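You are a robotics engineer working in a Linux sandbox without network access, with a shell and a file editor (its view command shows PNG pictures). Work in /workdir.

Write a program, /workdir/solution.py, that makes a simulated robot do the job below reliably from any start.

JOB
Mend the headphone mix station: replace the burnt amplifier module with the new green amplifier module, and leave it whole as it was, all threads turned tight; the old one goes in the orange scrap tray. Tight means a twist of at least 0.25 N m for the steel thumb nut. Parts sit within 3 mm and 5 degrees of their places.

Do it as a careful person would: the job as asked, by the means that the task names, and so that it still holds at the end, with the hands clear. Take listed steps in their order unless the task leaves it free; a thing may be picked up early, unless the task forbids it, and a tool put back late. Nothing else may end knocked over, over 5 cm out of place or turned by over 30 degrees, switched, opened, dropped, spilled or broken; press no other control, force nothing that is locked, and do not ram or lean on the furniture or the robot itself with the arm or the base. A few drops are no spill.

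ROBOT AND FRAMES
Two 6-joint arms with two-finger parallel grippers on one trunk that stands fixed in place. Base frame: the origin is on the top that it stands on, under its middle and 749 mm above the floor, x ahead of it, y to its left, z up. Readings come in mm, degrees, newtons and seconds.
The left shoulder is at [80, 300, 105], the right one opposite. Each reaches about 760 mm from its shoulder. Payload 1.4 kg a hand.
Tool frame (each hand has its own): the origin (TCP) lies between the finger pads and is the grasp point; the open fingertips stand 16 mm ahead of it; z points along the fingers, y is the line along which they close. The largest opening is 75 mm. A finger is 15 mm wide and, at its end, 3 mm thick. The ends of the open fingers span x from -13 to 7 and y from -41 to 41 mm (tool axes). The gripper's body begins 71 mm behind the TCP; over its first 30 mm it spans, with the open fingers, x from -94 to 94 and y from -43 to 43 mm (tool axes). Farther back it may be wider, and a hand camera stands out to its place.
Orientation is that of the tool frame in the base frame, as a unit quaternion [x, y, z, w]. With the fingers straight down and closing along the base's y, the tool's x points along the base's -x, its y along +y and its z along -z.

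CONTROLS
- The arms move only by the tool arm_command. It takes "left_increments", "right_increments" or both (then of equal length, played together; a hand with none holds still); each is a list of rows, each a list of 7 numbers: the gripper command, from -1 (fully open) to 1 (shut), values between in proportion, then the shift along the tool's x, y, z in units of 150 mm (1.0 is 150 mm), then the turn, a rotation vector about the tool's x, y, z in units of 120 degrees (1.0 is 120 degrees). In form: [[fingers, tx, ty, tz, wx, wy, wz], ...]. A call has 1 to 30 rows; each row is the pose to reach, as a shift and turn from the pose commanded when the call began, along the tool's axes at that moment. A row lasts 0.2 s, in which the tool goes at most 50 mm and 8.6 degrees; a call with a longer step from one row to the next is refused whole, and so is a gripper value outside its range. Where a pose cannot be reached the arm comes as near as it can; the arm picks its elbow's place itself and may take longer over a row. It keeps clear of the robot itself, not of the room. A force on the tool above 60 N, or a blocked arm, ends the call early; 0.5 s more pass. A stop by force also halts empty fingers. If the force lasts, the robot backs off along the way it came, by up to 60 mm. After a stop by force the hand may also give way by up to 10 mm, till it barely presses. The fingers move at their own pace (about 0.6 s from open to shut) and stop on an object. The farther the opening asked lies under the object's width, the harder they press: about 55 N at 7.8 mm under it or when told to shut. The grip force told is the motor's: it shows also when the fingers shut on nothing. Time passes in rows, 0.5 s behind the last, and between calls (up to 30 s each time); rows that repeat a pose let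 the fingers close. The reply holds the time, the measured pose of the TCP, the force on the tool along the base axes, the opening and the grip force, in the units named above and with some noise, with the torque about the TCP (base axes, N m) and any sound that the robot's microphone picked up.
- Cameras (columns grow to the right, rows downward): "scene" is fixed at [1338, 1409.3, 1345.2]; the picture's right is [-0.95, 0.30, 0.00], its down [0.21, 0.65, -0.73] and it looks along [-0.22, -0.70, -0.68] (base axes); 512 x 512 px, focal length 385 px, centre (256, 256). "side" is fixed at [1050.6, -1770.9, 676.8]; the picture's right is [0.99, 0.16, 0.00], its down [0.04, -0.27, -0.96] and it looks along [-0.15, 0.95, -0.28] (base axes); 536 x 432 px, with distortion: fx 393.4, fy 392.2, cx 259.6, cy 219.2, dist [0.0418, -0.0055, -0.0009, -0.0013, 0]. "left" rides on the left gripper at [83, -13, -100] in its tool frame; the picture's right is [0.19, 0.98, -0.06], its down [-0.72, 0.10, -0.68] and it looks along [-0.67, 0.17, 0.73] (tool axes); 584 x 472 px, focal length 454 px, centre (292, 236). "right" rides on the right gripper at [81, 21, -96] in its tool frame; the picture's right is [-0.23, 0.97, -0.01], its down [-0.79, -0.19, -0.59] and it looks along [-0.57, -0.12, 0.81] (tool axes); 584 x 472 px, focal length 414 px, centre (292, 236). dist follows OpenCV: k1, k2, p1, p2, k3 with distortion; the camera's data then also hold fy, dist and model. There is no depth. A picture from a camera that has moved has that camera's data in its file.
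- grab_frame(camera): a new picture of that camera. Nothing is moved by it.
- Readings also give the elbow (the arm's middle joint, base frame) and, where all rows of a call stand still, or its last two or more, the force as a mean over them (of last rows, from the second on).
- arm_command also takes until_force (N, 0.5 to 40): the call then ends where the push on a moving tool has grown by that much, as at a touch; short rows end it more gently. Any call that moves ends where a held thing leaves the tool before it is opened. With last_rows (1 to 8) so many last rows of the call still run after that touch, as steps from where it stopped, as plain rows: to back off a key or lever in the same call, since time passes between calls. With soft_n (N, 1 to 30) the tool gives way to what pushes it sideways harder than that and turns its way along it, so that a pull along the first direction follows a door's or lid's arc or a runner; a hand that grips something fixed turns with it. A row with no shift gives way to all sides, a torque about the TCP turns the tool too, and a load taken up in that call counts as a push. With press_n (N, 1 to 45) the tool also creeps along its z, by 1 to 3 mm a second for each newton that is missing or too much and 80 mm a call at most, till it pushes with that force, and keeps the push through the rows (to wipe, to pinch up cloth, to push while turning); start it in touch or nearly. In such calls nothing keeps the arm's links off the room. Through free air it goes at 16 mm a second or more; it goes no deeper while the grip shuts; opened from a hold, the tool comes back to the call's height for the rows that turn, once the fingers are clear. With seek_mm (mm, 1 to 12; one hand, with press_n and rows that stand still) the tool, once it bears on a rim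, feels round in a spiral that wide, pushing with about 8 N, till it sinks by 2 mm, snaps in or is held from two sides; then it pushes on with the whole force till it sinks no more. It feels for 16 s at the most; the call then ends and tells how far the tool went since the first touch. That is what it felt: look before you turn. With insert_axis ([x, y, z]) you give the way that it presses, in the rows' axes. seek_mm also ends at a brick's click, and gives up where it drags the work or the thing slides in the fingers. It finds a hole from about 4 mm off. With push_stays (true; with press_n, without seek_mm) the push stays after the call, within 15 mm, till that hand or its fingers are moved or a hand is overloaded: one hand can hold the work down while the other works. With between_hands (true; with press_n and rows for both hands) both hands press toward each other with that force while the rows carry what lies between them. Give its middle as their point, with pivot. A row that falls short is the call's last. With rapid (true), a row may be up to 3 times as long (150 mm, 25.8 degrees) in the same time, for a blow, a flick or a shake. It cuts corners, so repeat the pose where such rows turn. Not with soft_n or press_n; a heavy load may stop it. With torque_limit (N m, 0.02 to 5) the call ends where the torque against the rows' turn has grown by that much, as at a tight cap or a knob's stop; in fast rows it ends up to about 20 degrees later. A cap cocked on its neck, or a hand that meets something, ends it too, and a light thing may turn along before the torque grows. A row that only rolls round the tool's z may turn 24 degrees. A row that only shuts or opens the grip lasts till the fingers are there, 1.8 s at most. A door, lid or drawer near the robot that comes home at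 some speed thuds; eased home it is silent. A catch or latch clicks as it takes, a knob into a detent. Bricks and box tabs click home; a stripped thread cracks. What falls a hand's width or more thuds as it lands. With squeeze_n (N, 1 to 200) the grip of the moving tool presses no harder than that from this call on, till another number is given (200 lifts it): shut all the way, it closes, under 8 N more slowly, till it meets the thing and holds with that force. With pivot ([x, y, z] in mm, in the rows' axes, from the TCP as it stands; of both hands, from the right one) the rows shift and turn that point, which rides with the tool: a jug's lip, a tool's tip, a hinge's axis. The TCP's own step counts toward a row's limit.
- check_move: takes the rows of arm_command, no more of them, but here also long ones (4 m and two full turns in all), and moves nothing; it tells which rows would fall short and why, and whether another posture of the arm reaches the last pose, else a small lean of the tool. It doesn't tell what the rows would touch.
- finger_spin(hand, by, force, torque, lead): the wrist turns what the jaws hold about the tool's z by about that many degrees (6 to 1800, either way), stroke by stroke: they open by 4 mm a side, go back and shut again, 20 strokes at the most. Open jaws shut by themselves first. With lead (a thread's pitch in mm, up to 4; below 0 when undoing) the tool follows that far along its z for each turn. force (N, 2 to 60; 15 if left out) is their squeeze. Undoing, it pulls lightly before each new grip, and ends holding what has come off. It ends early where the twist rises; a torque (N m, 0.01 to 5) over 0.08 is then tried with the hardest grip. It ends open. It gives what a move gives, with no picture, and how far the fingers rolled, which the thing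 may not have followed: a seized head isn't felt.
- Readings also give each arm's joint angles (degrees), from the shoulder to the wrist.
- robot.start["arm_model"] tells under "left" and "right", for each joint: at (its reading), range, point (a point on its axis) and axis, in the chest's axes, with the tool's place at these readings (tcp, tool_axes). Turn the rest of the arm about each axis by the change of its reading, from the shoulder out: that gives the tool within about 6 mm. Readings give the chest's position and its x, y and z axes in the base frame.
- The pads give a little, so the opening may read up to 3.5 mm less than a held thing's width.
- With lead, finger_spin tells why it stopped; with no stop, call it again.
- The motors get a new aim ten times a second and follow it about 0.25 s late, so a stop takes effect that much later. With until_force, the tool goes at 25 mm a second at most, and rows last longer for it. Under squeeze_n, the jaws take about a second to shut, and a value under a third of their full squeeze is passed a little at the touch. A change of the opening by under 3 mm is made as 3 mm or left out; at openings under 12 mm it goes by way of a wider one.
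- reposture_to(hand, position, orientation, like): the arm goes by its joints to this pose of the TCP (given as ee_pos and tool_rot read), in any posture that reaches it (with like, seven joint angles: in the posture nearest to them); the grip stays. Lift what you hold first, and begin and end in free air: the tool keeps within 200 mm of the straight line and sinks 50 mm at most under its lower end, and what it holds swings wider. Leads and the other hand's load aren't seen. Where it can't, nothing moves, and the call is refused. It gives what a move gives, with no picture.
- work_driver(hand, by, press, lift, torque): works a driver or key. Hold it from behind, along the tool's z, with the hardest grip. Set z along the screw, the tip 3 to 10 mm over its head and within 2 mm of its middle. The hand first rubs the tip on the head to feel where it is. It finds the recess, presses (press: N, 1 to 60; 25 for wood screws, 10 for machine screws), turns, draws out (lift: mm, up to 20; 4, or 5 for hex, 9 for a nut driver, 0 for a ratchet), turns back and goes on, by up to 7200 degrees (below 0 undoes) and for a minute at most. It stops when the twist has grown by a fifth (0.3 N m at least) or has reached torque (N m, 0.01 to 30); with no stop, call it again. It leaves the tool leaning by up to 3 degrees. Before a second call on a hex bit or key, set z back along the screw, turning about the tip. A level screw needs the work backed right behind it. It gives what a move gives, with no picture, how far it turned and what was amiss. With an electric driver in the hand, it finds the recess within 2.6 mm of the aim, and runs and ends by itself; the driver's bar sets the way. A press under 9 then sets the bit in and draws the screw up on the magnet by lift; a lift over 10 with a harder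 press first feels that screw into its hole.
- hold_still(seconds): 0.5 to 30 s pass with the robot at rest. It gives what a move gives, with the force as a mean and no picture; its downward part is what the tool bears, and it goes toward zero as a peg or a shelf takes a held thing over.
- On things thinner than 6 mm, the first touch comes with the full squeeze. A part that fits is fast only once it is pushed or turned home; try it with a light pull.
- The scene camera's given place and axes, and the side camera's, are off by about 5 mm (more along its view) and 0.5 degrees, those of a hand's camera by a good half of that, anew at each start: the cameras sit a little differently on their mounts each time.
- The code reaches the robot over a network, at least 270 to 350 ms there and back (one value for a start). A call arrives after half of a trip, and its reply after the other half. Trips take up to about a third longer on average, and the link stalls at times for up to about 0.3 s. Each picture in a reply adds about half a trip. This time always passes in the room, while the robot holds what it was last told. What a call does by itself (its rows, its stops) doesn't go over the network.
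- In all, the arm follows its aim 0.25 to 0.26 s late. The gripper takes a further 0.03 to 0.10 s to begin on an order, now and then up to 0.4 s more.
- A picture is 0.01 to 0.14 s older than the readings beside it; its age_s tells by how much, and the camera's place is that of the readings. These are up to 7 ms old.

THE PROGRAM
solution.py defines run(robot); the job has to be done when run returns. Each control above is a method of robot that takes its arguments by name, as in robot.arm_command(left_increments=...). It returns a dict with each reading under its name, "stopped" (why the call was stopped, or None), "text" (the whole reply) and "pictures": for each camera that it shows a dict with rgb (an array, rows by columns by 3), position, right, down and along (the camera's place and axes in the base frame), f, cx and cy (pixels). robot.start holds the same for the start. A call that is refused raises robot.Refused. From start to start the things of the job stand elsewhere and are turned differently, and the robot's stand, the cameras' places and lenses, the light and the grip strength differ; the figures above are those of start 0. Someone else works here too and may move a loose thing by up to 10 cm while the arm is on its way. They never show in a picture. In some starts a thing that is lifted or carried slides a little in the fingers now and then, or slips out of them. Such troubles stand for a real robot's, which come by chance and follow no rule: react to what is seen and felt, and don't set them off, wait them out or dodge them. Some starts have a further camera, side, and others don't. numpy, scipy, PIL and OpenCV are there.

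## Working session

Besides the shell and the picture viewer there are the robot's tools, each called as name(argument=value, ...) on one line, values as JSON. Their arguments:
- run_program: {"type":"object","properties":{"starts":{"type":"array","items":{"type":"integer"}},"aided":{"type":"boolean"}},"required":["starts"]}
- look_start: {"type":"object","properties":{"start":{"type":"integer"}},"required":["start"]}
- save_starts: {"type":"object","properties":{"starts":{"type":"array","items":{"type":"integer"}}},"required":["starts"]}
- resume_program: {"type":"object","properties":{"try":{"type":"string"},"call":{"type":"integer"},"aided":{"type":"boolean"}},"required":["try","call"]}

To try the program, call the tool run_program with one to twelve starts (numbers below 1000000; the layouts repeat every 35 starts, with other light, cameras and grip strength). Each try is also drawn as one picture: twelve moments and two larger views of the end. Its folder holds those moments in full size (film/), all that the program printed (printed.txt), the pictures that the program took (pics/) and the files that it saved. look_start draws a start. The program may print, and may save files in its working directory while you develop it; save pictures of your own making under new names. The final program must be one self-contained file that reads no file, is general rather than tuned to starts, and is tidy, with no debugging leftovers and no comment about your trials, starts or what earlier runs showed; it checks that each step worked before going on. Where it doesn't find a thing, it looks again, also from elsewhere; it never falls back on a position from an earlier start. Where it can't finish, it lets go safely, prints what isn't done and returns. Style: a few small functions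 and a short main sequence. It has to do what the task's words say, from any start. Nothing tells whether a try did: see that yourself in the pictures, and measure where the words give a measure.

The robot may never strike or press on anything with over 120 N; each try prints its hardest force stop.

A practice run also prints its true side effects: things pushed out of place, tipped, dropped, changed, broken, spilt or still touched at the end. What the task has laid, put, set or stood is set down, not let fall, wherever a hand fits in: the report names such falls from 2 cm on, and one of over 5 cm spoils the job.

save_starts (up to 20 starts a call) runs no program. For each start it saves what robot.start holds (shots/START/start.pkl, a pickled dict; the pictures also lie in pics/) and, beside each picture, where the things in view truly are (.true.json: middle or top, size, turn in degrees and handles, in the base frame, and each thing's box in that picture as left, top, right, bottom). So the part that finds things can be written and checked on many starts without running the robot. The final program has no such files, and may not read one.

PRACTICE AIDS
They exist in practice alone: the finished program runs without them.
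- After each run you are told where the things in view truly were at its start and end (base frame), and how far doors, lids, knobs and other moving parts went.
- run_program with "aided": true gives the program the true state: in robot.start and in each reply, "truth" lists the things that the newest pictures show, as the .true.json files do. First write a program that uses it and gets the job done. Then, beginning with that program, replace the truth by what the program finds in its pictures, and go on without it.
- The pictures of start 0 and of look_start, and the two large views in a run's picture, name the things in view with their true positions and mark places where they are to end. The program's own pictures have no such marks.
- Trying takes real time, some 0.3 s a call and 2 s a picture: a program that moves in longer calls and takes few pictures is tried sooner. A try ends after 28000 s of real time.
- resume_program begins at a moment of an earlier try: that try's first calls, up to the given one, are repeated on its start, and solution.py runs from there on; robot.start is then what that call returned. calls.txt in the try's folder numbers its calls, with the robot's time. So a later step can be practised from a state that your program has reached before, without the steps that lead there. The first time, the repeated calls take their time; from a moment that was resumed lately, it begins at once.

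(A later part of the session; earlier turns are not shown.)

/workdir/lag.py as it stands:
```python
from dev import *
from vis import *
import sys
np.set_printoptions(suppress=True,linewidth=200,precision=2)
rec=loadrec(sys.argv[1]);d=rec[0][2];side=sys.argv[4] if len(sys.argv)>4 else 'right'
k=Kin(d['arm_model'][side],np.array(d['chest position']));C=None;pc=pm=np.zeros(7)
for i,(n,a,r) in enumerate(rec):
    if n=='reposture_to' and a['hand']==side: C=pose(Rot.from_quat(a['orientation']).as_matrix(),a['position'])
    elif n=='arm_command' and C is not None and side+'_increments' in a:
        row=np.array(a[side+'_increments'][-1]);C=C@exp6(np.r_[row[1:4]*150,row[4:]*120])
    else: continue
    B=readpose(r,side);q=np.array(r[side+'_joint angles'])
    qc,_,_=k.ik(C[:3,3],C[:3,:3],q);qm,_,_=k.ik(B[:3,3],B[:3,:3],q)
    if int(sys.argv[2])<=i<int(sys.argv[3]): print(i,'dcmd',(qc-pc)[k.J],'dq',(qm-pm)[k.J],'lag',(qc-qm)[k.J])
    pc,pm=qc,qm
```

```bash
cd /workdir && cat src/b_vision.py src/c_parts.py
```

```text
# ------------------------------------------------------------------ pictures and edge models
# An edge model is a function of the eye's position (in the part's frame).  It returns rows of
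# [point, direction out across the edge, tangent, colour contrast across the edge].

MIX = np.array([[.333, .333, .333], [1.2, -1.2, 0], [.5, .5, -1]], np.float32)
ANY = np.zeros(3)
COARSE, MARGIN = 3, 80
CELL = 3
CHART = np.concatenate(np.meshgrid(np.arange(-150, 660, CELL), np.arange(-780, 780, CELL), 0), -1)


def log_colour(rgb):
    """Brightness and two colour differences, all but free of the lighting."""
    return np.log(np.asarray(rgb, np.float32) + 20) @ MIX.T


def contrast(inside, outside):
    d = log_colour(outside) - log_colour(inside)
    return d / norm(d)


def likeness(colours, rgb):
    """From 0 to 1, how much these logarithmic colours resemble a paint, which glare may make pale."""
    brightness, *hue = log_colour(rgb)
    depth = np.clip(colours[..., 1:] @ hue / norm(hue) ** 2, .35, 1)
    unlike = np.hypot(.2 * (colours[..., 0] - brightness), norm(colours[..., 1:] - depth[..., None] * hue))
    return np.sqrt(depth) * np.exp(-(unlike / (.32 + .15 * norm(hue))) ** 2)


def line(a, b, out, colour=ANY, n=8):
    a, b = np.array(a, float), np.array(b, float)
    t = (np.arange(n) + .5) / n
    return np.c_[a + t[:, None] * (b - a), np.tile(np.r_[out, (b - a) / norm(b - a), colour], (n, 1))]


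def circle(centre, radius, colour=ANY, n=24):
    a = (np.arange(n) + .5) * 2 * np.pi / n
    out = np.c_[np.cos(a), np.sin(a), 0 * a]
    return np.c_[centre + radius * out, out, -out[:, 1], out[:, 0], 0 * a, np.tile(colour, (n, 1))]


def rectangle(centre, length, width, colour=ANY, step=5):
    corners = np.add(centre, np.array([[-1, -1, 0], [1, -1, 0], [1, 1, 0], [-1, 1, 0]]) * (length / 2, width / 2, 0))
    outs = [(0, -1, 0), (1, 0, 0), (0, 1, 0), (-1, 0, 0)]
    return np.vstack([line(corners[i], corners[(i + 1) % 4], outs[i], colour, int((length, width)[i % 2] / step) + 1)
                      for i in range(4)])


def stripe(a, b, width, colour, n):
    """The two edges of a level line of this width."""
    out = np.cross((0, 0, 1), np.subtract(b, a)) / norm(np.subtract(b, a))
    return np.vstack([line(a + s * width / 2 * out, b + s * width / 2 * out, s * out, colour, n) for s in (-1, 1)])


def flanks(eye, centre, radius, low, high, colour=ANY, n=4):
    """The two outlines of an upright cylinder."""
    d = eye[:2] - centre[:2]
    half = np.arccos(min(radius / (norm(d) + 1e-9), 1))
    outs = [np.array([np.cos(a), np.sin(a), 0]) for a in np.arctan2(d[1], d[0]) + np.array([half, -half])]
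    return np.vstack([line(centre + radius * o + (0, 0, low), centre + radius * o + (0, 0, high), o, colour, n)
                      for o in outs])


def facing(edges, eye, sign=1):
    """The edges on the side towards the eye, or with sign -1 on the far side."""
    return edges[sign * ((eye - edges[:, :3]) * edges[:, 3:6]).sum(1) > 0]


def unhidden(edges, eye, cylinders=(), boxes=()):
    """Drops the edges behind upright cylinders (x, y, radius, low, high) or boxes (low, high)."""
    P = edges[:, :3] + .6 * edges[:, 3:6]
    D = np.where(np.abs(eye - P) < 1e-9, 1e-9, eye - P)
    hidden = np.zeros(len(P), bool)
    for x, y, radius, low, high in cylinders:
        q = P[:, :2] - (x, y)
        a, b = (D[:, :2] ** 2).sum(1), (q * D[:, :2]).sum(1)
        root = np.sqrt(np.maximum(b * b - a * ((q * q).sum(1) - radius ** 2), 0))
        t0, t1 = (low - P[:, 2]) / D[:, 2], (high - P[:, 2]) / D[:, 2]
        enter = np.maximum((-b - root) / a, np.minimum(t0, t1))
        hidden |= np.minimum((root - b) / a, np.maximum(t0, t1)) > np.maximum(enter, 0) + 1e-3
    for low, high in boxes:
        t0, t1 = (np.array(low) - P) / D, (np.array(high) - P) / D
        hidden |= np.maximum(t0, t1).min(1) > np.maximum(np.minimum(t0, t1).max(1), 0) + 1e-3
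    return edges[~hidden]


def turned(eye, profile, colour=ANY):
    """The outline of a part that is turned about z; its profile is (radius, height) from the bottom up."""
    corners = np.array([(0, profile[0][1]), *profile, (0, profile[-1][1])])
    normals = np.diff(corners, axis=0)[:, ::-1] * (1, -1)
    edges = [flanks(eye, np.zeros(3), r, low + .5, high - .5, colour, int((high - low) / 2))
             for (r, low), (same, high) in itertools.pairwise(profile) if r == same and high - low > 3]
    for (r, z), faces in zip(profile, itertools.pairwise(normals / norm(normals)[:, None])):
        ring = circle((0, 0, z), r, colour, 32)
        lit = np.c_[((eye - ring[:, :3]) * ring[:, 3:6]).sum(1), np.full(32, eye[2] - z)] @ np.transpose(faces) > 0
        ring[:, 3:6] = ring[:, 3:6] * sum(faces)[0] + (0, 0, sum(faces)[1])
        edges.append(ring[lit[:, 0] != lit[:, 1]])
    return np.vstack(edges)


def camera_pose(picture):
    u, _, vt = np.linalg.svd(np.array([picture["right"], picture["down"], picture["along"]]).T)
    return pose(u @ vt, picture["position"])


def sample(image, uv):
    uv = uv.astype(np.float32)
    return cv2.remap(image, uv[..., 0], uv[..., 1], cv2.INTER_LINEAR, borderMode=cv2.BORDER_REPLICATE)


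def room_in(mask):
    """How far each cell of the chart lies within a mask."""
    return CELL * cv2.distanceTransform(np.pad(np.uint8(mask)[1:-1, 1:-1], 1), cv2.DIST_L2, 5)


class Match:
    """A fitted pose, the share and number of edge points that agree, and the fit's information."""

    def __init__(self, T, share=0.0, count=0, information=None):
        self.T, self.share, self.count, self.information = T, share, count, information
        self.worth = (share - .5) * np.sqrt(count)


class View:
    """A picture and its camera's pose; parts are fitted in the frame that this pose is given in."""

    def __init__(self, picture, camera):
        self.picture, self.rgb, self.f, self.camera = picture, picture["rgb"], picture["f"], camera
        self.centre = np.array([picture["cx"], picture["cy"]]) - .5
        self.soft = cv2.GaussianBlur(self.rgb.astype(np.float32), (0, 0), .7)
        self.covered = np.zeros(self.rgb.shape[:2], np.uint8)
        self.size = np.array(self.covered.shape[::-1])

    def pixel(self, Q):
        return Q[..., :2] / np.maximum(Q[..., 2:], 1) * self.f + self.centre

    def project(self, points):
        return self.pixel(apply(inv(self.camera), points))

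    def cover(self, points):
        """Marks the outline of these points as hiding what lies behind it."""
        Q = apply(inv(self.camera), points)
        if Q[:, 2].max() > 10:
            hull = cv2.convexHull(self.pixel(np.maximum(Q, (-1e9, -1e9, 5))).round().astype(np.int32))
            cv2.fillConvexPoly(self.covered, hull, 1)
            cv2.polylines(self.covered, [hull], True, 1, 8)

    def shows(self, uv):
        inside = ((uv > 3) & (uv < self.size - 4)).all(-1)
        uv = np.where(inside[..., None], uv, 0).round().astype(int)
        return inside & (self.covered[uv[..., 1], uv[..., 0]] == 0)

    def chart(self, height):
        """The colours of a level plane as seen from above, and where the picture shows it well."""
        points = CHART + (0, 0, height)
        uv, away = self.project(points), norm(points - self.camera[:3, 3])
        return log_colour(sample(self.soft, uv)), self.shows(uv) & (away < 2.1 * (self.camera[2, 3] - height))

    def patches(self, colour, radius, height, count, region=True):
        """The places on a level plane that look most like a round patch of this colour."""
        colours, seen = self.chart(height)
        blurred = cv2.GaussianBlur(np.dstack([colours * seen[..., None], seen]), (0, 0), .45 * radius / CELL)
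        colours = blurred[..., :3] / (blurred[..., 3:] + 1e-6)
        around = [np.where(np.roll(seen, step, (0, 1)), norm(colours - np.roll(colours, step, (0, 1))), .3)
                  for step in circle(ANY, 2 * radius / CELL, n=8)[:, :2].round().astype(int)]
        score = np.tanh(2 * np.sort(around, 0)[:4].mean(0)) * likeness(colours, colour) * seen * region
        peaks = (score > .02) & (score == cv2.dilate(score, np.ones((radius, radius))))
        return CHART[peaks][np.argsort(-score[peaks])[:count]] + (0, 0, height)

    def colour_at(self, points):
        uv = self.project(points)
        uv = uv[self.shows(uv)]
        return np.median(log_colour(sample(self.soft, uv[None])[0]), 0) if len(uv) else ANY

    def outline(self, model, C):
        """The model's edges for a pose in the camera's frame, with their pixels and normals."""
        edges = model(inv(C)[:3, 3])
        Q = apply(C, edges[:, :3])
        edges, Q = edges[Q[:, 2] > 20], Q[Q[:, 2] > 20]
        uv = self.pixel(Q)
        out, along = (self.pixel(Q + .1 * edges[:, k:k + 3] @ C[:3, :3].T) - uv for k in (3, 6))
        normals = along[:, ::-1] * (1, -1) / (norm(along)[:, None] + 1e-12)
        return edges, uv, normals * np.where((normals * out).sum(1) < 0, -1, 1)[:, None]

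    def edge_offsets(self, uv, normals, colours, reach):
        """How far along each normal the nearest fitting edge lies, and its strength."""
        steps = np.arange(-reach - 2, reach + 3.0)
        spots = uv[:, None] + steps[:, None] * normals[:, None]
        rgb = sum(sample(self.soft, spots + k * (normals[:, ::-1] * (-1, 1))[:, None]) for k in (-1, 0, 1)) / 3
        profile = log_colour(rgb)
        change, steps = profile[:, 2:] - profile[:, :-2], steps[1:-1]
        rise = np.where(colours.any(1)[:, None], np.einsum("nkc,nc->nk", change, colours), norm(change))
        rise *= rise > .45 * norm(change)
        peaks = rise * (rise >= np.roll(rise, 1, 1)) * (rise > np.roll(rise, -1, 1))
        peaks[:, [0, -1]] = 0
        worth = np.minimum(peaks, .25 + .2 * peaks) * np.exp(-.5 * (steps / (.7 * reach)) ** 2)
        n, k = np.arange(len(uv)), worth.argmax(1).clip(2, len(steps) - 3)
        plain = rgb[:, 2:] - rgb[:, :-2]
        near = np.einsum("nkc,nc->nk", plain[n[:, None], k[:, None] + np.arange(-2, 3)], plain[n, k])
        m = near[:, 1:4].argmax(1)
        a, b, c = near[n, m], near[n, m + 1], near[n, m + 2]
        return steps[k] + m - 1 + np.clip(.5 * (a - c) / np.minimum(a - 2 * b + c, -1e-6), -.5, .5), peaks[n, k]

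    def fit(self, model, T, sigma, reaches=(10, 6, 4, 3, 3), prior=None, axes=SAME):
        """Fits a part's pose; sigma is the room around the prior, along axes given in the part's frame."""
        C, expected = inv(self.camera) @ T, inv(self.camera) @ (T if prior is None else prior)
        scaled = np.transpose([log6(inv(axes) @ exp6(.01 * step) @ axes) / .01 / sigma for step in np.eye(6)])
        stiffness = scaled.T @ scaled
        for reach in reaches:
            edges, uv, normals = self.outline(model, C)
            seen = self.shows(uv)
            if seen.sum() < 8:
                return Match(T)
            edges, uv, normals = edges[seen], uv[seen], normals[seen]
            offsets, strength = self.edge_offsets(uv, normals, edges[:, 9:], reach)
            goal = (uv * normals).sum(1) + offsets
            for cut in (1.3 * reach, .65 * reach, .43 * reach):
                Q = apply(C, edges[:, :3])
                miss = goal - (self.pixel(Q) * normals).sum(1)
                pull = np.c_[normals, -(normals * Q[:, :2]).sum(1) / Q[:, 2]] * self.f / Q[:, 2:] @ C[:3, :3]
                J = np.c_[pull, np.radians(np.cross(edges[:, :3], pull))]
                weight = np.clip((strength - .03) / .12, 0, 1) * np.clip(1 - (miss / cut) ** 2, 0, 1) ** 2
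                information = J.T @ (J * weight[:, None]) + stiffness
                C = C @ exp6(np.linalg.solve(information, J.T @ (weight * miss) - stiffness @ log6(inv(expected) @ C)))
        good = (np.abs(miss) < 1) & (strength > .05)
        return Match(self.camera @ C, good.mean(), good.sum(), information)

    @functools.lru_cache(1)
    def gradients(self):
        small = cv2.resize(log_colour(self.soft), None, fx=1 / COARSE, fy=1 / COARSE, interpolation=cv2.INTER_AREA)
        clear = cv2.resize(self.covered, small.shape[1::-1], interpolation=cv2.INTER_NEAREST)[..., None] == 0
        return [cv2.Sobel(cv2.GaussianBlur(small, (0, 0), .6), -1, 1 - k, k, ksize=1) * clear for k in (0, 1)]

    @functools.lru_cache(256)
    def response(self, direction, *colour):
        """Coarse map of how well, from 0 to 60, the picture shows an edge of this direction and contrast."""
        (gx, gy), (c, s) = self.gradients(), np.float32([np.cos(direction * np.pi / 8), np.sin(direction * np.pi / 8)])
        across, along = gx * c + gy * s, gx * s - gy * c
        power, stray = (np.einsum("ijc,ijc->ij", g, g) for g in (across, along))
        fitting = np.maximum(across @ np.float32(colour), 0) ** 2 if any(colour) else power
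        return np.pad(np.uint8(60 * fitting / (power + 2 * stray + .02)), MARGIN)

    def slide(self, model, T, reach):
        """Slides a model up to reach pixels over the picture; gives the best score and pose."""
        m, C = min(int(reach / COARSE), MARGIN // 2), inv(self.camera) @ T
        edges, uv, normals = self.outline(model, C)
        cells = ((uv + .5) / COARSE - .5).round().astype(int)
        directions = (np.arctan2(normals[:, 1], normals[:, 0]) * 8 / np.pi).round().astype(int) % 16
        near = ((cells >= -m) & (cells < self.size // COARSE + m)).all(1)
        score = np.zeros((2 * m + 1, 2 * m + 1), np.uint16)
        for (u, v), direction, colour in zip((cells[near] + MARGIN).tolist(), directions[near].tolist(), edges[near, 9:].tolist()):
            score += self.response(direction, *colour)[v - m:v + m + 1, u - m:u + m + 1]
        dv, du = (np.array(np.unravel_index(score.argmax(), score.shape)) - m) * COARSE / self.f
        if C[2, 3] > 40:
            return score.max(), self.camera @ shift(du * C[2, 3], dv * C[2, 3]) @ C
        return score.max(), T


# ------------------------------------------------------------------ the parts
# The station's frame lies in the middle of the faceplate's top, x along the knobs, y towards the meter.

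PLATE_TOP = 43  # over the table
BLACK, GREY, WHITE, CREAM = (30, 30, 30), (150, 140, 145), (235, 225, 225), (240, 200, 140)
KNOB_COLOURS = {"red": (200, 30, 40), "yellow": (235, 185, 30), "green": (30, 140, 60),
                "blue": (25, 70, 170), "white": WHITE}
SHAFTS = [np.array([x, -32., 0]) for x in range(-84, 85, 42)]
STUDS = [np.array([x, 34., 0]) for x in (-86, 86)]
BOARD = -30.3  # the circuit board's top


def finger_edges(width):
    def model(eye):
        edges = []
        for s in (-1, 1):
            tip, knee, root, back, heel, front = (np.array([x, s * (width / 2 + y), z]) for x, y, z in (
                (6.6, 2.94, 14.4), (6.73, 7.53, -12.55), (7.2, 25, -55.3), (-6.7, 0, 14.4), (-40, 1.1, -30), (6.6, 0, 14.4)))
            edges += [line(tip + .08 * (knee - tip), knee + .1 * (tip - knee), (0, s, 0), n=12),
                      line(knee + .08 * (root - knee), root + .2 * (knee - root), (0, s, 0), n=14),
                      line(front + (0, .8 * s, .3), front + (0, 2 * s, .3), (0, 0, 1), n=2)]
            if s * eye[1] < width / 2 - 4:
                edges += [line(back + .1 * (heel - back), heel, (0, -s, 0), n=16),
                          line(front + .15 * (back - front), back + .2 * (front - back), (0, -s, 0), n=5)]
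        return np.vstack(edges)
    return model


def finger_hulls(width):
    """Convex pieces of the fingers and their slide, in the tool's frame."""
    cuts = [(15.5, -7, 3), (-12.5, -26, 7.6), (-56, -50, 26), (-90, -50, 27)]
    hulls = [[(x, s * (width / 2 + y), z) for z, back, thick in pair for x in (7, back) for y in (0, thick)]
             for s in (-1, 1) for pair in zip(cuts, cuts[1:])]
    return hulls + [list(itertools.product((7, -60), (-70, 70), (-62, -100)))]


class Part:
    """A thing with an edge model, whose frame lies in the middle of its underside.

    solids: its boxes.  patch: middle and radius of a patch of its colour.  lies: the tilts at which it can rest.
    spins: turns that change only its markings.  pinch, width, yaws, pitches: where and how it is grasped.
    entry: how high over its seat it first touches.  slant: how far from a resting tilt it may be seen.
    lean: how far the hand may lean while it mounts the part.  hover: how far the hand rises to be clear.
    play: how far off its seat it may be and still go in.
    """

    lies, spins, slant, weight, lean, hover, play = [SAME], [0], 1, 0, 40, 38, .8
    yaws, pitches = range(0, 360, 15), (0, -12, 12, -25, 25, -45, 45, -90, 90, -135, 135)

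    def __init__(self, name, colour, home=SAME, seated=True):
        self.name, self.colour, self.home, self.seated = name, colour, home, seated
        self.T, self.astray = None, not seated  # where it lies loose, and whether that needs a fresh look
        self.rise, self.clicked = 0, False  # how high over its seat it is mounted, and whether it was heard to snap in

    @property
    def opening(self):
        return self.width + 15

    @property
    def corners(self):
        return np.vstack([grid(*zip(*solid)).T for solid in self.solids])

    def grasp(self, yaw, pitch):
        """The tool's pose in the part's frame; takes arrays as well."""
        rise = np.interp(np.abs(pitch), (0, 45, 135), (0, 4.5, -1.5))
        return shift(*self.pinch) @ level(0, 0, rise, yaw) @ turn(1, pitch) @ shift(*PAD) @ DOWN

    def grasps(self):
        return self.grasp(*grid(self.yaws, self.pitches))


class Knob(Part):
    solids, patch = [((-10.5, -10.5, 0), (10.5, 10.5, 22))], ((0, 0, 11), 12)
    lies, spins = [SAME, turn(0, 93), turn(0, 180)], range(0, 360, 15)
    pinch, width, entry = (0, 0, 10.5), 20.6, 14.4
    PROFILE = [(12.35, 0), (12.35, 2), (10.4, 3.5), (10.4, 21.1), (9.5, 22)]

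    def edges(self, eye):
        paint, width = (BLACK, 2.2) if self.colour[1] > 150 else (WHITE, 2.6)
        paint, hue = contrast(paint, self.colour), contrast(self.colour, GREY) * (0, 1, 1)
        edges = [turned(eye, self.PROFILE, hue / norm(hue) if norm(hue) > .5 else ANY)]
        if eye[2] > 35:
            edges += [stripe((0, .5, 22.5), (0, 10, 22.5), width, paint, 6), line((-.6, 0, 22.5), (.6, 0, 22.5), (0, -1, 0), paint, 2)]
        if eye[1] > 10 + abs(eye[0]) / 2:
            edges += [line((s * width / 2, 10.65, 6), (s * width / 2, 10.65, 20), (s, 0, 0), paint, 7) for s in (-1, 1)]
        return unhidden(np.vstack(edges), eye, [(0, 0, 10.3, 0, 21), (0, 0, 12, 0, 2)])


class Nut(Part):
    solids, patch = [((-12, -12, 0), (12, 12, 15))], ((0, 0, 10), 13)
    lies = [SAME, turn(0, 48), turn(0, 90), turn(0, 180)]
    pinch, width, entry, lean, hover = (0, 0, 9.5), 24.5, 6, 10, 24
    PROFILE = [(7.4, 0), (7.4, 5), (11.95, 5), (12.8, 5.9), (12.8, 13.9), (11.95, 14.9)]

    def edges(self, eye):
        edges = [turned(eye, self.PROFILE), circle((0, 0, 14.9 * (eye[2] > 7)), 3.2, contrast(BLACK, GREY), 10),
                 facing(circle((0, 0, 14.9), 11.95, n=32) if eye[2] > 7 else circle((0, 0, 0), 7.4), eye)]
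        return unhidden(np.vstack(edges), eye, [(0, 0, 12.3, 5.5, 14.4), (0, 0, 7.2, .3, 6)])


class Module(Part):
    solids, patch = [((-15, -15, 6), (15, 15, 24)), ((-10, -3, 0), (10, 3, 6))], ((0, 0, 15), 17)
    lies = [SAME, turn(0, 21), turn(0, 40), turn(0, 90), turn(0, 180)]
    spins = yaws = (0, 90, 180, 270)
    pinch, width, entry, slant, play = (0, 0, 16.5), 30, 5, 10, .45
    LETTERS = [(-9.7, 2.2, -7.6, 8.3), (-4.9, 2.2, -7, 8.3), (-2.65, 2.2, -2.65, 8.3), (2.7, 2.2, 2.7, 8.3),
               (5.4, 2.2, 5.4, 8.3), (-1.7, 7.7, -.3, 2.9), (1.7, 7.7, .3, 2.9), (6, 8.1, 9, 8.1),
               (-8, -8.4, -4.7, -8.4), (-.9, -8.7, -.9, -3.5), (3.3, -3.5, 5, -8.3), (7.3, -3.5, 5.6, -8.3)]

    def __init__(self, name, colour, burnt):
        super().__init__(name, colour, shift(0, 24, -30), seated=burnt)
        self.lean = 360 if burnt else self.lean
        ink = contrast((210, 210, 170), colour)
        self.letters = np.vstack([stripe((x0, y0, 24), (x1, y1, 24), 1.22, ink, 2)
                                  for x0, y0, x1, y1 in self.LETTERS[:2 if burnt else None]])

    def edges(self, eye):
        edges = [self.letters] * int(eye[2] > 24 + .15 * norm(eye)) + [rectangle((0, 0, 0), 20, 6, step=1.5)] * int(eye[2] < 0)
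        for T in turn(2, self.spins):
            x, y, z = apply(T.T, eye)
            for a, b, out, next_face_seen in (((14.7, -13, 23.7), (14.7, 13, 23.7), (1, 0, 1), z > 24),
                                              ((14.7, -13, 6), (14.7, 13, 6), (1, 0, -1), z < 6),
                                              ((14.7, 14.7, 8), (14.7, 14.7, 22.5), (1, 1, 0), y > 15)):
                if x > 15 or next_face_seen:
                    edges.append(line(*apply(T, (a, b, out)), n=4 if x > 15 and next_face_seen else 8))
        return np.vstack(edges)


class Tray(Part):
    solids = [((-45, y, 0), (45, y + 4, 22)) for y in (-45, 41)] + [((x, -45, 0), (x + 4, 45, 22)) for x in (-45, 41)]
    patch, slant, floor = ((0, 0, 11), 45), 4, 4

    def edges(self, eye):
        outside = contrast(self.colour, GREY)
        return np.vstack([facing(rectangle((0, 0, 22), 90, 90, outside), eye, -1), facing(rectangle((0, 0, 22), 90, 90), eye),
                          facing(rectangle((0, 0, 0), 90, 90, outside), eye), rectangle((0, 0, 22), 82, 82, step=7)])


class Plate(Part):
    """The faceplate; its frame is the station's."""

    solids, patch = [((-110, -65, -3), (110, 65, 0)), ((-29.9, 11.1, 0), (29.9, 40.9, 19.5))], (SHAFTS[3] + (0, 0, 4), 17)
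    pinch, width, yaws, pitches = (0, 26, 8), 30, (0, 180), (0, -12, 12, -25, 25)
    entry, slant, weight, play, hover = 18.4, 4, 4.8, 1.5, 44

    def __init__(self):
        super().__init__("faceplate", (70, 100, 165))
        edges = [rectangle((0, 0, 0), 219.3, 129.5, step=5.5),
                 rectangle((0, 26, 20), 52.3, 22.3, contrast(CREAM, (60, 50, 50)), 4),
                 rectangle((0, 26, 0), 60, 30, contrast(BLACK, GREY), 4.5)]
        for colour, at in zip(KNOB_COLOURS.values(), SHAFTS):
            edges += [circle(at, 17, contrast(colour, GREY), 32), circle(at, 14, contrast(GREY, colour), 20),
                      circle(at + (0, 21.5, 0), 1.75, contrast(BLACK, GREY), 6)]
        self.print, self.fittings = np.vstack(edges), []

    def edges(self, eye):
        edges, cylinders = [self.print], []
        for part in self.fittings:
            at = part.home[:3, 3]
            if part.seated and isinstance(part, Knob):
                edges += [flanks(eye, at, 10.5, 5, 18), facing(circle(at + (0, 0, 21.3), 10.3), eye, -1)]
                cylinders += [(*at[:2], 9, 0, 21), (*at[:2], 11.5, 0, 4)]
            elif part.seated:
                cylinders.append((*at[:2], 12.5, 6, 18))
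        return unhidden(np.vstack(edges), eye, cylinders, self.solids[1:])


class Case(Part):
    """The open case: rim, tracks, resistors, potentiometers and studs.  Its frame is the station's."""

    WALLS = [((-110, y, -43), (110, y + 3, -4)) for y in (-65, 62)] + [((x, -65, -43), (x + 3, 65, -4)) for x in (-110, 107)]
    PINS = [(at - 3, at + (3, 3, top)) for places, top in ((SHAFTS, 15.4), (STUDS, 7)) for at in places]
    solids = WALLS + PINS + [((-110, -65, -43), (110, 65, BOARD)), ((-16, 8, BOARD), (16, 40, -24))]
    solids += [(at - (8, 8, 30), at + (8, 8, -6)) for at in SHAFTS + STUDS]
    patch, slant = ((0, 0, -20), 60), 4

    def __init__(self):
        super().__init__("case", (30, 85, 40))
        track, resistor = (contrast(colour, self.colour) for colour in ((90, 170, 100), (170, 150, 110)))
        edges = [rectangle((0, 0, -3), 219, 129.3, step=6), rectangle((0, 0, -3), 213.8, 123.8, step=9)]
        for s in (-1, 1):
            edges += [stripe((s * 14, -1.05, BOARD), (s * 83, -1.05, BOARD), 1.47, track, 12),
                      stripe((s * 8, -3.46, BOARD), (s * 38, -3.46, BOARD), 1.47, track, 4)]
            edges += [rectangle((s * x, y, -27.8), 8.5, 2.6, resistor) for x in (45, 60) for y in (51.85, 44.9, -5.8)]
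        for x, y, _ in SHAFTS:
            edges += [stripe((x, -22, BOARD), (x, -8 if abs(x) == 42 else -2, BOARD), 1.47, track, 5), circle((x, y, -7.94), 8.7, n=16)]
        self.inside = np.vstack(edges)

    def edges(self, eye):
        edges = [self.inside] + [facing(circle(at + (0, 0, 6.9), 2.1, n=10), eye, -1) for at in STUDS]
        cylinders = [(*at[:2], 6, -30, -3) for at in STUDS]
        for at in SHAFTS:
            edges += [facing(circle(at + (0, 0, 15.4), 2.2, n=10), eye, -1), flanks(eye, at, 3.4, -6, 0, n=2)]
            cylinders += [(*at[:2], 8.8, -30, -8.8), (*at[:2], 3, -8, 13)]
        return unhidden(np.vstack(edges), eye, cylinders, self.WALLS + [((-17, 7, -30), (17, 41, -6))])
```

```bash
cd /workdir && grep -l reposture *.py old/* -r 2>/dev/null | head; cat desync.py | head -60; cat dev_solution.py; cat devrun.py; cat tracer.py; cat sm.py; cat ed.py
```

```text
lab.py
lag.py
stiff.py
"believed command offsets against the force readings"
from devlib import *
import glob
def J6(side,q):
    *links,tool=frames(side,q)
    return np.c_[jacobian(side,q),[T[:3,a] for T,a in zip(links,AXES)]]
for d in sorted(glob.glob(f'runs/{sys.argv[1]}*')):
    R=[];bad=[]
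    for l in open(d+'/joints.txt'):
        w=l.split();v=np.array(w[4:],float);q0,c0,g,c,q,l0,l1=v[:42].reshape(7,6);F=v[42:45]
        P_=-np.linalg.solve(J6(w[1],q),STIFFNESS*np.radians(c-q))[:3];R.append(norm(P_-F))
        if R[-1]>7:bad.append(f'{w[0]}{w[1][0]} {w[2][:8]} {P_.round()}{F.round()}')
    print(d,np.percentile(R,[50,90,97]),len(bad),*bad[:9],sep=' | ')
import sys;sys.path.insert(0,'/workdir')
from devrun import *
def run(robot):go(robot)
"runs the job's steps with logging and a checkpoint before each"
from devlib import *
import tracer
def go(robot,ck=None,first=0,last=99,tries=True,only=None):
    b=bload(ck,robot) if ck else Bench(Rec(robot))
    if ck:
        for a in b.arms:a.note(robot.start);a.robot.start=dict(robot.start,pictures=b.pics)
    else:b.pics={k:robot.start['pictures'][k] for k in SHOULDER}
    tracer.install(b)
    for k,(text,step,*args) in enumerate(sol.steps(b)):
        if first<=k<=last and (only is None or k in only):
            log(f'== {k} {text}');bsave(f'ck{k:02d}.pkl',b)
            try:sol.attempt(b,step,*args) if tries else step(b,*args)
            except Trouble as e:print('FAILED',k,text,e);bsave('ckfail.pkl',b);return b
    bsave("ckend.pkl",b)
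    if last==99 and only is None and first<99:
        for a in b.arms:b.rest(a)
    return b
"wraps the program's functions with logging and checkpoints (development only)"
from devlib import *
B=[None];depth=[0]
def fmt(x):
    if isinstance(x,Part):return x.name
    if isinstance(x,Arm):return x.side
    if isinstance(x,dict):return ''
    if isinstance(x,Match):return 'M%.2f/%d %s'%(x.share,x.count,P(x.T))
    if isinstance(x,np.ndarray):return P(x) if x.shape==(4,4) else str(x) if x.size<7 else ''
    if isinstance(x,(tuple,list)):return ' '.join(map(fmt,x[:6]))
    if isinstance(x,(float,np.floating)):return '%.2f'%x
    return '' if isinstance(x,(Bench,View)) or x is None else str(x)[:30]
def wrapf(owner,name,enter=False,after=None):
    f=getattr(owner,name,None)
    if f is None:return
    def g(*a,**k):
        r=B[0].arms[0].robot;t0=time.process_time()
        if enter:log(' '*depth[0]+f'{r.count} t{r.t:.0f} > {name}',fmt(a))
        depth[0]+=1
        try:out=f(*a,**k)
        except Trouble as e:log(' '*depth[0]+f'{r.count} x {name}: {e}');raise
        finally:depth[0]-=1
        dt=time.process_time()-t0
        if not enter or out is not None or after:log(' '*depth[0]+f'{r.count} {name}',fmt(a),'=',fmt(out),after(*a) if after else '',f'cpu{dt:.0f}' if dt>2 else '')
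        return out
    setattr(owner,name,g)
def held(arm):
    b=B[0]
    return f'F{arm.force} w{arm.width} '+(f'seat{log6(inv(b.station@arm.part.home)@arm.tool@inv(arm.grasp))}' if arm.part else P(inv(b.station)@arm.tool@DOWN))
def install(b):
    B[0]=b;look=Arm.look
    def lk(a):
        v=look(a);pic=dict(f=v.f,cx=v.picture['cx'],cy=v.picture['cy'],rgb=cv2.imencode('.jpg',v.rgb,[cv2.IMWRITE_JPEG_QUALITY,95,cv2.IMWRITE_JPEG_SAMPLING_FACTOR,cv2.IMWRITE_JPEG_SAMPLING_FACTOR_444])[1])
        pickle.dump(dict(pic=pic,cam=v.camera,tool=a.tool,q=a.q,side=a.side,width=a.width,S=b.station,grasp=a.grasp,held=a.part and a.part.name,parts={p.name:(p.seated,b.where(p)) for p in b.parts}),open(f'view_{a.robot.count:04d}.pkl','wb'));return v
    Arm.look=lk;up=Calibration.update
    def upd(c,side,q,m):
        d=log6(inv(c.station)@m.T);S=c.station;up(c,side,q,m);log(' '*depth[0]+f'{b.arms[0].robot.count} sight {side} {m.share:.2f}/{m.count} {d} moved {log6(inv(S)@c.station)[[0,1,5]]}')
    Calibration.update=upd
    for n in('survey','search','find','find_station','pick_up','set_down','pull_off','unscrew','lift_plate','push_home','screw_on','lay_plate','recover','park','loosen','tighten','start_thread','take','enter','fetch','scrap','let_go'):wrapf(sol,n,True)
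    wrapf(Bench,'back_away',True)
    for n in('track','detect_near','confirm','plan_hold','learn_from_miss','plan_pick','plan_spot','plan_turning','seat_error','plan_lift'):wrapf(sol,n)
    wrapf(sol,'locate',after=lambda b,v,p:P(p.T));wrapf(Arm,'push',after=lambda a,*_:held(a))
    wrapf(sol,'check_hand',after=lambda a,*_:f'{log6(a.grasp@DOWN)} w{a.width}');wrapf(sol,'touch_down',after=lambda b,a,*_:held(a));wrapf(Arm,'trim',after=lambda a,T,*_:f'{log6(inv(T)@a.tool@inv(a.grasp))}');wrapf(sol,'post_watcher',True);wrapf(sol,'stroke',after=lambda b,a,*_:held(a)+f' j6 {a.command[5]-a.q[5]:.2f}')
    send=Arm.send;JL=open('joints.txt','w')
    def sd(a,postures,*r,**k):
        q0,c0=a.q,a.command;goal=sys._getframe(1).f_locals.get('points');name=sys._getframe(2).f_code.co_name+'/'+sys._getframe(1).f_code.co_name
        try:return send(a,postures,*r,**k)
        finally:print(a.robot.count,a.side,name,len(postures),*np.r_[q0,c0,a.q if goal is None else goal[-1],a.command,a.q,a.lag.T.ravel(),a.force].round(3),file=JL,flush=True)
    Arm.send=sd
"summary of runs' logs: step times, troubles, sounds"
import sys,re,glob
for d in sorted(glob.glob(f'/workdir/runs/{sys.argv[1]}*')):
    print('###',d.split('/')[-1],open(d+'/printed.txt').read().strip()[-300:]);L=open(d+'/log.txt').read().split('\n');t=0;row=None;rows=[]
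    for l in L:
        if l.startswith('=='):row=[l.split()[1],t,0,[]];rows.append(row)
        elif m:=re.match(r' *(\d+) t(\d+) >',l):
            t=int(m[2])
            if not row[3]:row[1]=t;row[3].append('@'+m[1])
        elif m:=re.match(r' *(\d+) x \w+: (.*)',l):
            if not any(m[2][:70] in e and m[1] in e for e in row[3]):row[3].append(f'X{m[1]} {m[2][:70]};')
        elif m:=re.match(r' *! (\d+) (.*)',l):
            if not re.fullmatch(r"\['heard: (pop|snap)'\]",m[2]):row[3].append(f'!{m[1]} '+('T' if 'torque grew' in m[2] else re.sub(r'hand out of reach.*?\(','',m[2])[2:75]+';'))
        elif ' touch_down ' in l:row[2]+=1
        elif m:=re.search(r'(seat_error|learn_from_miss).*= (.*)',l):row[3].append(m[1][0]+re.sub(' +',' ',m[2].strip()))
    print(' | '.join(f'{r[0]}: {n[1]-r[1]}s'+(f' td{r[2]}' if r[2] else '')+' '+' '.join(r[3][:9]+['...']*(len(r[3])>9)) for r,n in zip(rows,rows[1:]+[[0,t]])))
"small editing helpers"
def sub(f,old,new,n=1):
    f='/workdir/src/'+[x for x in __import__('os').listdir('/workdir/src') if x.startswith(f)][0]
    s=open(f).read();assert old in s,old[:60];assert n!=1 or s.count(old)==1,('many',old[:60]);open(f,'w').write(s.replace(old,new))
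def between(f,a,b,new):
    f='/workdir/src/'+[x for x in __import__('os').listdir('/workdir/src') if x.startswith(f)][0]
    s=open(f).read();i=s.index(a);j=s.index(b,i+1) if b else len(s);open(f,'w').write(s[:i]+new+s[j:])
```

```bash
cd /workdir && grep -n -B3 -A6 reposture lab.py lag.py stiff.py | head -90; cat devlib.py; cat fake.py | head -80; cat t9.py
```

```text
lab.py-28-        x=log6(inv(s.cmd)@T);n=max(1,int(np.ceil(max(np.linalg.norm(x[:3])/step,np.linalg.norm(x[3:])/astep))))
lab.py-29-        return s.send([s.cmd@exp6(x*(i+1)/n) for i in range(n)]+[T]*hold,**k)
lab.py-30-    def jump(s,T):
lab.py:31:        s.last=s.r.reposture_to(hand=s.side,position=T[:3,3].tolist(),orientation=Rot.from_matrix(T[:3,:3]).as_quat().tolist());s.cmd=T
lab.py-32-    def grip(s,w,**k):
lab.py-33-        s.g=1-w/37.5;return s.send([s.cmd],**k)
lab.py-34-    def settle(s,T,tol=.4,n=6,v=False):
lab.py-35-        qt=s.joints(T);J=s.kin.J
lab.py-36-        for i in range(n):
lab.py-37-            e=log6(inv(s.read)@T)
--
lag.py-5-rec=loadrec(sys.argv[1]);d=rec[0][2];side=sys.argv[4] if len(sys.argv)>4 else 'right'
lag.py-6-k=Kin(d['arm_model'][side],np.array(d['chest position']));C=None;pc=pm=np.zeros(7)
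lag.py-7-for i,(n,a,r) in enumerate(rec):
lag.py:8:    if n=='reposture_to' and a['hand']==side: C=pose(Rot.from_quat(a['orientation']).as_matrix(),a['position'])
lag.py-9-    elif n=='arm_command' and C is not None and side+'_increments' in a:
lag.py-10-        row=np.array(a[side+'_increments'][-1]);C=C@exp6(np.r_[row[1:4]*150,row[4:]*120])
lag.py-11-    else: continue
lag.py-12-    B=readpose(r,side);q=np.array(r[side+'_joint angles'])
lag.py-13-    qc,_,_=k.ik(C[:3,3],C[:3,:3],q);qm,_,_=k.ik(B[:3,3],B[:3,:3],q)
lag.py-14-    if int(sys.argv[2])<=i<int(sys.argv[3]): print(i,'dcmd',(qc-pc)[k.J],'dq',(qm-pm)[k.J],'lag',(qc-qm)[k.J])
--
stiff.py-6-k=Kin(d['arm_model']['right'],np.array(d['chest position']))
stiff.py-7-D=[];T=[];C=None;rec=rec[:1]+rec[2:-3]
stiff.py-8-for n,a,r in rec[1:]:
stiff.py:9:    if n=='reposture_to': C=pose(Rot.from_quat(a['orientation']).as_matrix(),a['position'])
stiff.py-10-    elif n=='arm_command':
stiff.py-11-        if 'until_force' in a: break
stiff.py-12-        row=np.array(a['right_increments'][-1]);C=C@exp6(np.r_[row[1:4]*150,row[4:]*120])
stiff.py-13-    elif n!='hold_still': continue
stiff.py-14-    B=readpose(r,'right');q=np.array(r['right_joint angles'])
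stiff.py-15-    qc,_,_=k.ik(C[:3,3],C[:3,:3],q);qm,_,_=k.ik(B[:3,3],B[:3,:3],q)
--
stiff.py-19-for j in range(6):
stiff.py-20-    A=np.c_[np.radians(D[:,j]),np.ones(len(D))];x=np.linalg.lstsq(A,T[:,j],rcond=None)[0]
stiff.py-21-    print(j,'K',x,'res',(A@x-T[:,j]).std().round(3),'dq range',D[:,j].min().round(2),D[:,j].max().round(2),'tau',T[:,j].min().round(2),T[:,j].max().round(2))
stiff.py:22:W=np.array([r['right_contact_force']+r['right_torque'] for n,a,r in rec[1:] if n in('reposture_to','arm_command','hold_still')][:len(D)])
stiff.py-23-A=np.c_[np.radians(D),np.ones(len(D))];X=np.linalg.lstsq(A,W,rcond=None)[0];print(X.T);print((A@X-W).std(0),W.std(0))
stiff.py-24-J=np.c_[np.cross(ax,p-pt)/1000,ax]
stiff.py-25-print(J@X[:6].T)
stiff.py-26-print(np.linalg.inv(J))
stiff.py-27-for a,b,w in list(zip(D,T,W))[:22]: print(a,b,w)
import sys;sys.path.insert(0,'/workdir')
import sol
from sol import *
import pickle,os,time,functools
from dev import loadrec
np.set_printoptions(suppress=True,precision=2,linewidth=220)
LOG=None
def log(*a):
    global LOG
    if LOG is None: LOG=open('log.txt','w')
    print(*a,file=LOG,flush=True)
class Rec:
    def __init__(s,robot,count=0):
        s.count=count;s._r=robot;s.start=robot.start;s.Refused=robot.Refused;s.t=0
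    def __getattr__(s,n):
        f=getattr(s._r,n)
        def g(**k):
            r=f(**k);s.count+=1;s.t=r.get('t',s.t)
            odd=[l for l in r['text'].split('\n') if not l.startswith(('left_','right_','chest','t:','stops so','stopped in','every row is')) and 'joints allow' not in l] if n!='grab_frame' else []
            if n!='grab_frame' and r['stopped']:odd.append(r['stopped'])
            if odd:log('   !',s.count,[l[:260] for l in odd])
            return r
        return g
class NoRobot: count=0
def bsave(fn,b):
    r=b.arms[0].robot
    for a in b.arms:a.robot=None
    b.count=r.count;pickle.dump(b,open(fn,'wb'))
    for a in b.arms:a.robot=r
def bload(fn,robot=None):
    b=pickle.load(open(fn,'rb'));robot=Rec(robot,b.count) if robot else NoRobot()
    for a in b.arms:a.robot=robot
    return b
def P(T): return '(%.1f %.1f %.1f y%.1f t%.1f)'%(*T[:3,3],yaw_of(T),tilt_of(T)) if T is not None else '-'
def getviews(fn):
    out=[]
    for tag,side,pic,cam,tool,w in pickle.load(open(fn,'rb')):
        v=View(pic,cam);v.tag,v.side,v.tool,v.width=tag,side,tool,w
        for h in finger_hulls(w):v.cover(apply(tool,h))
        out.append(v)
    return out
def getview(run,n):
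    "a view that a traced run took at call n"
    d=pickle.load(open(f'{run}/view_{n:04d}.pkl','rb'));d['pic']['rgb']=cv2.imdecode(d['pic']['rgb'],1)
    v=View(d['pic'],d['cam']);v.__dict__.update(d)
    for h in finger_hulls(v.width):v.cover(apply(v.tool,h))
    return v
def rect(v,T,z,xr,yr,s=4,gridstep=10):
    X,Y=np.meshgrid(np.arange(xr[0],xr[1],1/s),np.arange(yr[1],yr[0],-1/s))
    uv=v.project(apply(T,np.stack([X,Y,0*X+z],-1)));im=cv2.remap(v.rgb[...,::-1].copy(),*uv.astype(np.float32).transpose(2,0,1),cv2.INTER_CUBIC)
    if gridstep:
        for x in range(-200,200,gridstep):
            for y in range(-200,200,gridstep):
                cv2.circle(im,(int((x-xr[0])*s),int((yr[1]-y)*s)),2 if x%50==0 and y%50==0 else 1,(0,0,255) if x and y else (255,255,0),-1)
    return im
def draw(v,model,T,s=2,im=None,col=(255,0,255)):
    if im is None: im=cv2.resize(v.rgb[...,::-1],None,fx=s,fy=s,interpolation=cv2.INTER_CUBIC)
    e,uv,n=v.outline(model,inv(v.camera)@T)
    for p in uv[v.shows(uv)]:cv2.circle(im,tuple(int(x) for x in ((p+.5)*s-.5)*16),16,col,-1,cv2.LINE_AA,4)
    return im
def tri(obs):
    A=np.zeros((3,3));B=np.zeros(3);R=[]
    for v,T,uv in obs:
        C=inv(T)@v.camera;d=C[:3,:3]@np.r_[(np.array(uv)-v.centre)/v.f,1];d/=norm(d);P=np.eye(3)-np.outer(d,d);A+=P;B+=P@C[:3,3];R.append((P,C[:3,3]))
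    x=np.linalg.solve(A,B);return x,np.round([norm(P@(x-c)) for P,c in R],1)
def bundle(views,Ts,make,p0,psig,sig=(2,2,2,.5,.5,.5),reaches=(8,5,4,3,3,3)):
    "joint fit of the dimensions p and one pose per view"
    p=np.array(p0,float);n=len(p);T0=list(Ts);Ts=list(Ts);N=n+6*len(views)
    for reach in reaches:
        A=np.zeros((N,N));g=np.zeros(N);A[:n,:n]=np.diag(1/np.square(psig));g[:n]=(np.array(p0)-p)/np.square(psig);sh=[]
        for i,(v,T) in enumerate(zip(views,Ts)):
            C=inv(v.camera)@T;e,uv,nr=v.outline(make(p),C);s=v.shows(uv);e,uv,nr=e[s],uv[s],nr[s]
            off,st=v.edge_offsets(uv,nr,e[:,9:],reach);J=np.zeros((len(e),N))
            for k in range(n):
                e2=make(p+.01*np.eye(n)[k])(inv(C)[:3,3]);d=norm(e[:,None,:6]-e2[:,:6]);j=d.argmin(1)
                J[:,k]=((v.pixel(apply(C,e2[j,:3]))-uv)*nr).sum(1)/.01*(d.min(1)<.1)
            for k in range(6):J[:,n+6*i+k]=((v.pixel(apply(C@exp6(.01*np.eye(6)[k]),e[:,:3]))-uv)*nr).sum(1)/.01
            w=np.clip((st-.03)/.12,0,1)*np.clip(1-(off/(reach*(1 if reach>3 else .6)))**2,0,1)**2
            A+=J.T@(J*w[:,None]);g+=J.T@(w*off);k=np.arange(6)+n+6*i;A[k,k]+=1/np.square(sig);g[k]-=log6(inv(T0[i])@T)/np.square(sig)
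            sh.append(((abs(off)<1)&(st>.05)).mean())
        d=np.linalg.solve(A,g);p+=d[:n];Ts=[T@exp6(d[n+6*i:n+6*i+6]) for i,T in enumerate(Ts)]
    print('p',p,'\nsd',np.sqrt(np.diag(np.linalg.inv(A)))[:n],'\nshare',np.round(sh,2));return p,Ts
"an offline stand-in for the robot: follows commands exactly, shows the start's pictures"
from devlib import *
class Fake:
    Refused=RuntimeError
    def __init__(s,n):
        s.start=pickle.load(open(f'/workdir/shots/{n}/start.pkl','rb'));s.r=dict(s.start,stopped=None,text='t:');s.rows=0
        s.T={k:pose(Rotation.from_quat(s.start[k+'_tool_rot']).as_matrix(),s.start[k+'_ee_pos']) for k in SHOULDER}
        s.m={k:inv(s.T[k])@camera_pose(s.start['pictures'][k]) for k in SHOULDER}
    def arm_command(s,**k):
        for side in SHOULDER:
            if side+'_increments' in k:
                r=np.array(k[side+'_increments']);s.rows+=len(r)+4;r=r[-1];s.T[side]=T=s.T[side]@exp6(np.r_[r[1:4]*150,r[4:]*120])
                s.r[side+'_ee_pos']=T[:3,3];s.r[side+'_tool_rot']=Rotation.from_matrix(T[:3,:3]).as_quat();s.r[side+'_width']=(1-r[0])*37.5;m=1 if side=='right' else -1;s.r[side+'_joint angles']=np.insert(inverse(side,T)*(m,1,1,1,m,m)+(0,0,0,0,90,0),2,0)
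        return dict(s.r,t=s.rows*.2)
    def check_move(s,**k):s.rows+=2;return dict(text='t:',stopped=None)
    def grab_frame(s,camera):
        C=s.T[camera]@s.m[camera]
        return dict(text='',pictures={camera:dict(s.start['pictures'][camera],position=C[:3,3],right=C[:3,0],down=C[:3,1],along=C[:3,2])})
"offline dry run of the job's logic: perfect arms, no pictures"
from t8 import *
import tracer,devlib
def dry(st,D):
    b=make(st,D);rec=b.arms[0].robot;F=rec._r
    X,Y=CHART[...,0],CHART[...,1];A=b.tray.T[1,3]>0
    b.top=(X<(470 if A else 520))&(abs(Y)<640);b.bare=b.top&((X>130)|(abs(Y)>420))&(norm(CHART-b.tray.T[:3,3])>120)&(norm(CHART-b.new.T[:3,3])>50)
    for c in((150,-590),(50,535)) if A else((290,340),):b.bare&=np.hypot(X-c[0],Y-c[1])>120
    sol.survey=lambda b:None;sol.sight=lambda b,a,v:Match(b.station,1,99);sol.locate=lambda b,v,p:True;b.tray.astray=b.new.astray=False;sol.check_hand=lambda *a,**k:None;sol.seat_error=lambda *a:(0,0)
    class V:chart=lambda s,h:(np.zeros(CHART.shape),np.zeros(X.shape,bool));fit=lambda s,e,T,*a,**k:Match(T,1,99);slide=lambda s,e,T,r:(0,T)
    def look(a):F.rows+=2;rec.count+=1;return V()
    Arm.look=look;sol.comes_off=lambda a:a.part.rise>5.99
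    for a in b.arms:a.table_hue=0
    def cmd(**k):
        r=Fake.arm_command(F,**k);r['text']='t: pop snap';r['stopped']='torque' if k.get('torque_limit',0)>.3 else None
        for a in b.arms:
            T=F.T[a.side]
            for p in b.small+[b.plate]:
                if a.part is p or (b.where(p) is not None and not(p is b.old and b.plate.seated) and norm(apply(b.where(p),p.pinch)-apply(T,(0,0,11)))<9):F.r[a.side+'_width']=r[a.side+'_width']=max(r[a.side+'_width'],p.width-1)
        return r
    F.arm_command=cmd
    def sd(b,a,T):a.straight(T@a.grasp);let_go(b,a)
    def rh(b,a,p,pl):
        r=rate_holds(b,a,p,pl)
        if len(pl)==1 and p in b.nuts:out.append('(%s%.2f)'%(a.side[0],max(r[0][0],-9)))
        return r
    sol.rate_holds=rh;sol.set_down=sd;out=[];t=time.time()
    for k,(text,step,*args) in enumerate(sol.steps(b)):
        t0=rec.t
        try:step(b,*args);out.append('%.0f'%(rec.t-t0))
        except Trouble as e:out.append(f'[{text}: {e}]');break
    print(st,*out,'total %.0f cpu %.0f'%(rec.t,time.time()-t),flush=True);return b
if __name__=='__main__':
    L=layouts();os.chdir('/tmp')
    for st in map(int,sys.argv[1:]):dry(st,L[st])
```

```bash
cd /workdir && python desync.py 047 | cut -c1-700; ls runs | tail -8; ls runs/047_start9 | grep -v view_ | head -40; tail -3 runs/047_start9/calls.txt | cut -c1-300
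```

```text
runs/047_start61 | [ 3.89 16.55 34.57] | 199 | 11l travel/f [ 1. -1.  3.][-0.  6. -5.] | 36r travel/f [-11. -15. -20.][-1. -2. -4.] | 54r travel/f [ 3. -9.  4.][ 2. -2.  3.] | 68r travel/f [-4. -9. -8.][-2. -4. -3.] | 73l travel/f [-14.   7.  -5.][ 1. -1. -0.] | 78l travel/f [  4. -14.   6.][ 1. -3.  2.] | 92r travel/f [-7. -5. -5.][-1. -1.  1.] | 126l travel/f [-8.  4. -2.][-0. -0.  0.] | 128l nudge/fo [ 7. -5.  3.][-3.  1. -2.]
runs/047_start71 | [ 3.52  8.95 53.83] | 101 | 9l travel/f [ -8.  24. -23.][-1.  3. -2.] | 23l travel/f [-1. -5. -7.][-2.  0. -0.] | 31r travel/f [-8. -1. -4.][-1. -2.  0.] | 34r travel/f [6. 1. 6.][0. 1. 1.] | 36l travel/f [16. -1.  3.][3. 2. 2.] | 39l travel/f [-1. -7. -5.][-0. -0. -0.] | 46l travel/f [-6.  2. -4.][ 1. -0.  2.] | 52l travel/f [ -5.  -4. -10.][ 1. -2.  1.] | 59l travel/f [-10.   7.  -6.][ 2. -1.  2.]
runs/047_start84 | [ 4.04 11.02 16.33] | 138 | 39r travel/f [ -5.   2. -10.][-1. -0. -3.] | 62l travel/f [-6. 10. -3.][-2.  4. -1.] | 72r travel/f [-15.  -8.  -6.][-5. -4. -2.] | 90r travel/f [ -8. -18.  -4.][ 0. -3.  0.] | 122r g/push [ -4.  -2. -16.][  1.   1. -12.] | 123r g/push [ -3.  -2. -19.][  3.   3. -16.] | 149r straight [11.  7.  5.][2. 2. 2.] | 163r g/push [ -2.  -1. -13.][ 6.  4. -7.] | 164r g/push [ -2.  -1. -16.][  6.   4. -11.]
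runs/047_start9 | [ 3.38  7.67 72.25] | 55 | 57l travel/f [0. 0. 1.][-4.  5. -2.] | 160r g/push [-4. -2. -6.][ 1.  2. -1.] | 221r travel/f [11. -0.  4.][ 3. -1.  0.] | 234l travel/f [-6.  9. -1.][-2.  2.  0.] | 280l travel/f [-19.  22.  -7.][-2.  3.  0.] | 284l straight [-1.  1.  4.][ 4. -5.  3.] | 326r g/stroke [5. 6. 2.][-1.  2.  2.] | 338l travel/f [ 3. -7.  2.][2. 1. 4.] | 347r nudge/fo [-8. -5. -3.][-3. -1. -1.]
045_start26
045_start3
045_start9
046_start9
047_start61
047_start71
047_start84
047_start9
calls.txt
ck00.pkl
ck01.pkl
ck02.pkl
ck03.pkl
ck04.pkl
ck05.pkl
ck06.pkl
ck07.pkl
ck08.pkl
ck09.pkl
ck10.pkl
ck11.pkl
ck12.pkl
ck13.pkl
ckfail.pkl
film
film.png
joints.txt
log.txt
pics
printed.txt
solution.py
900 1564.6 s check_move
901 1569.5 s arm_command
902 1569.8 s grab_frame
```

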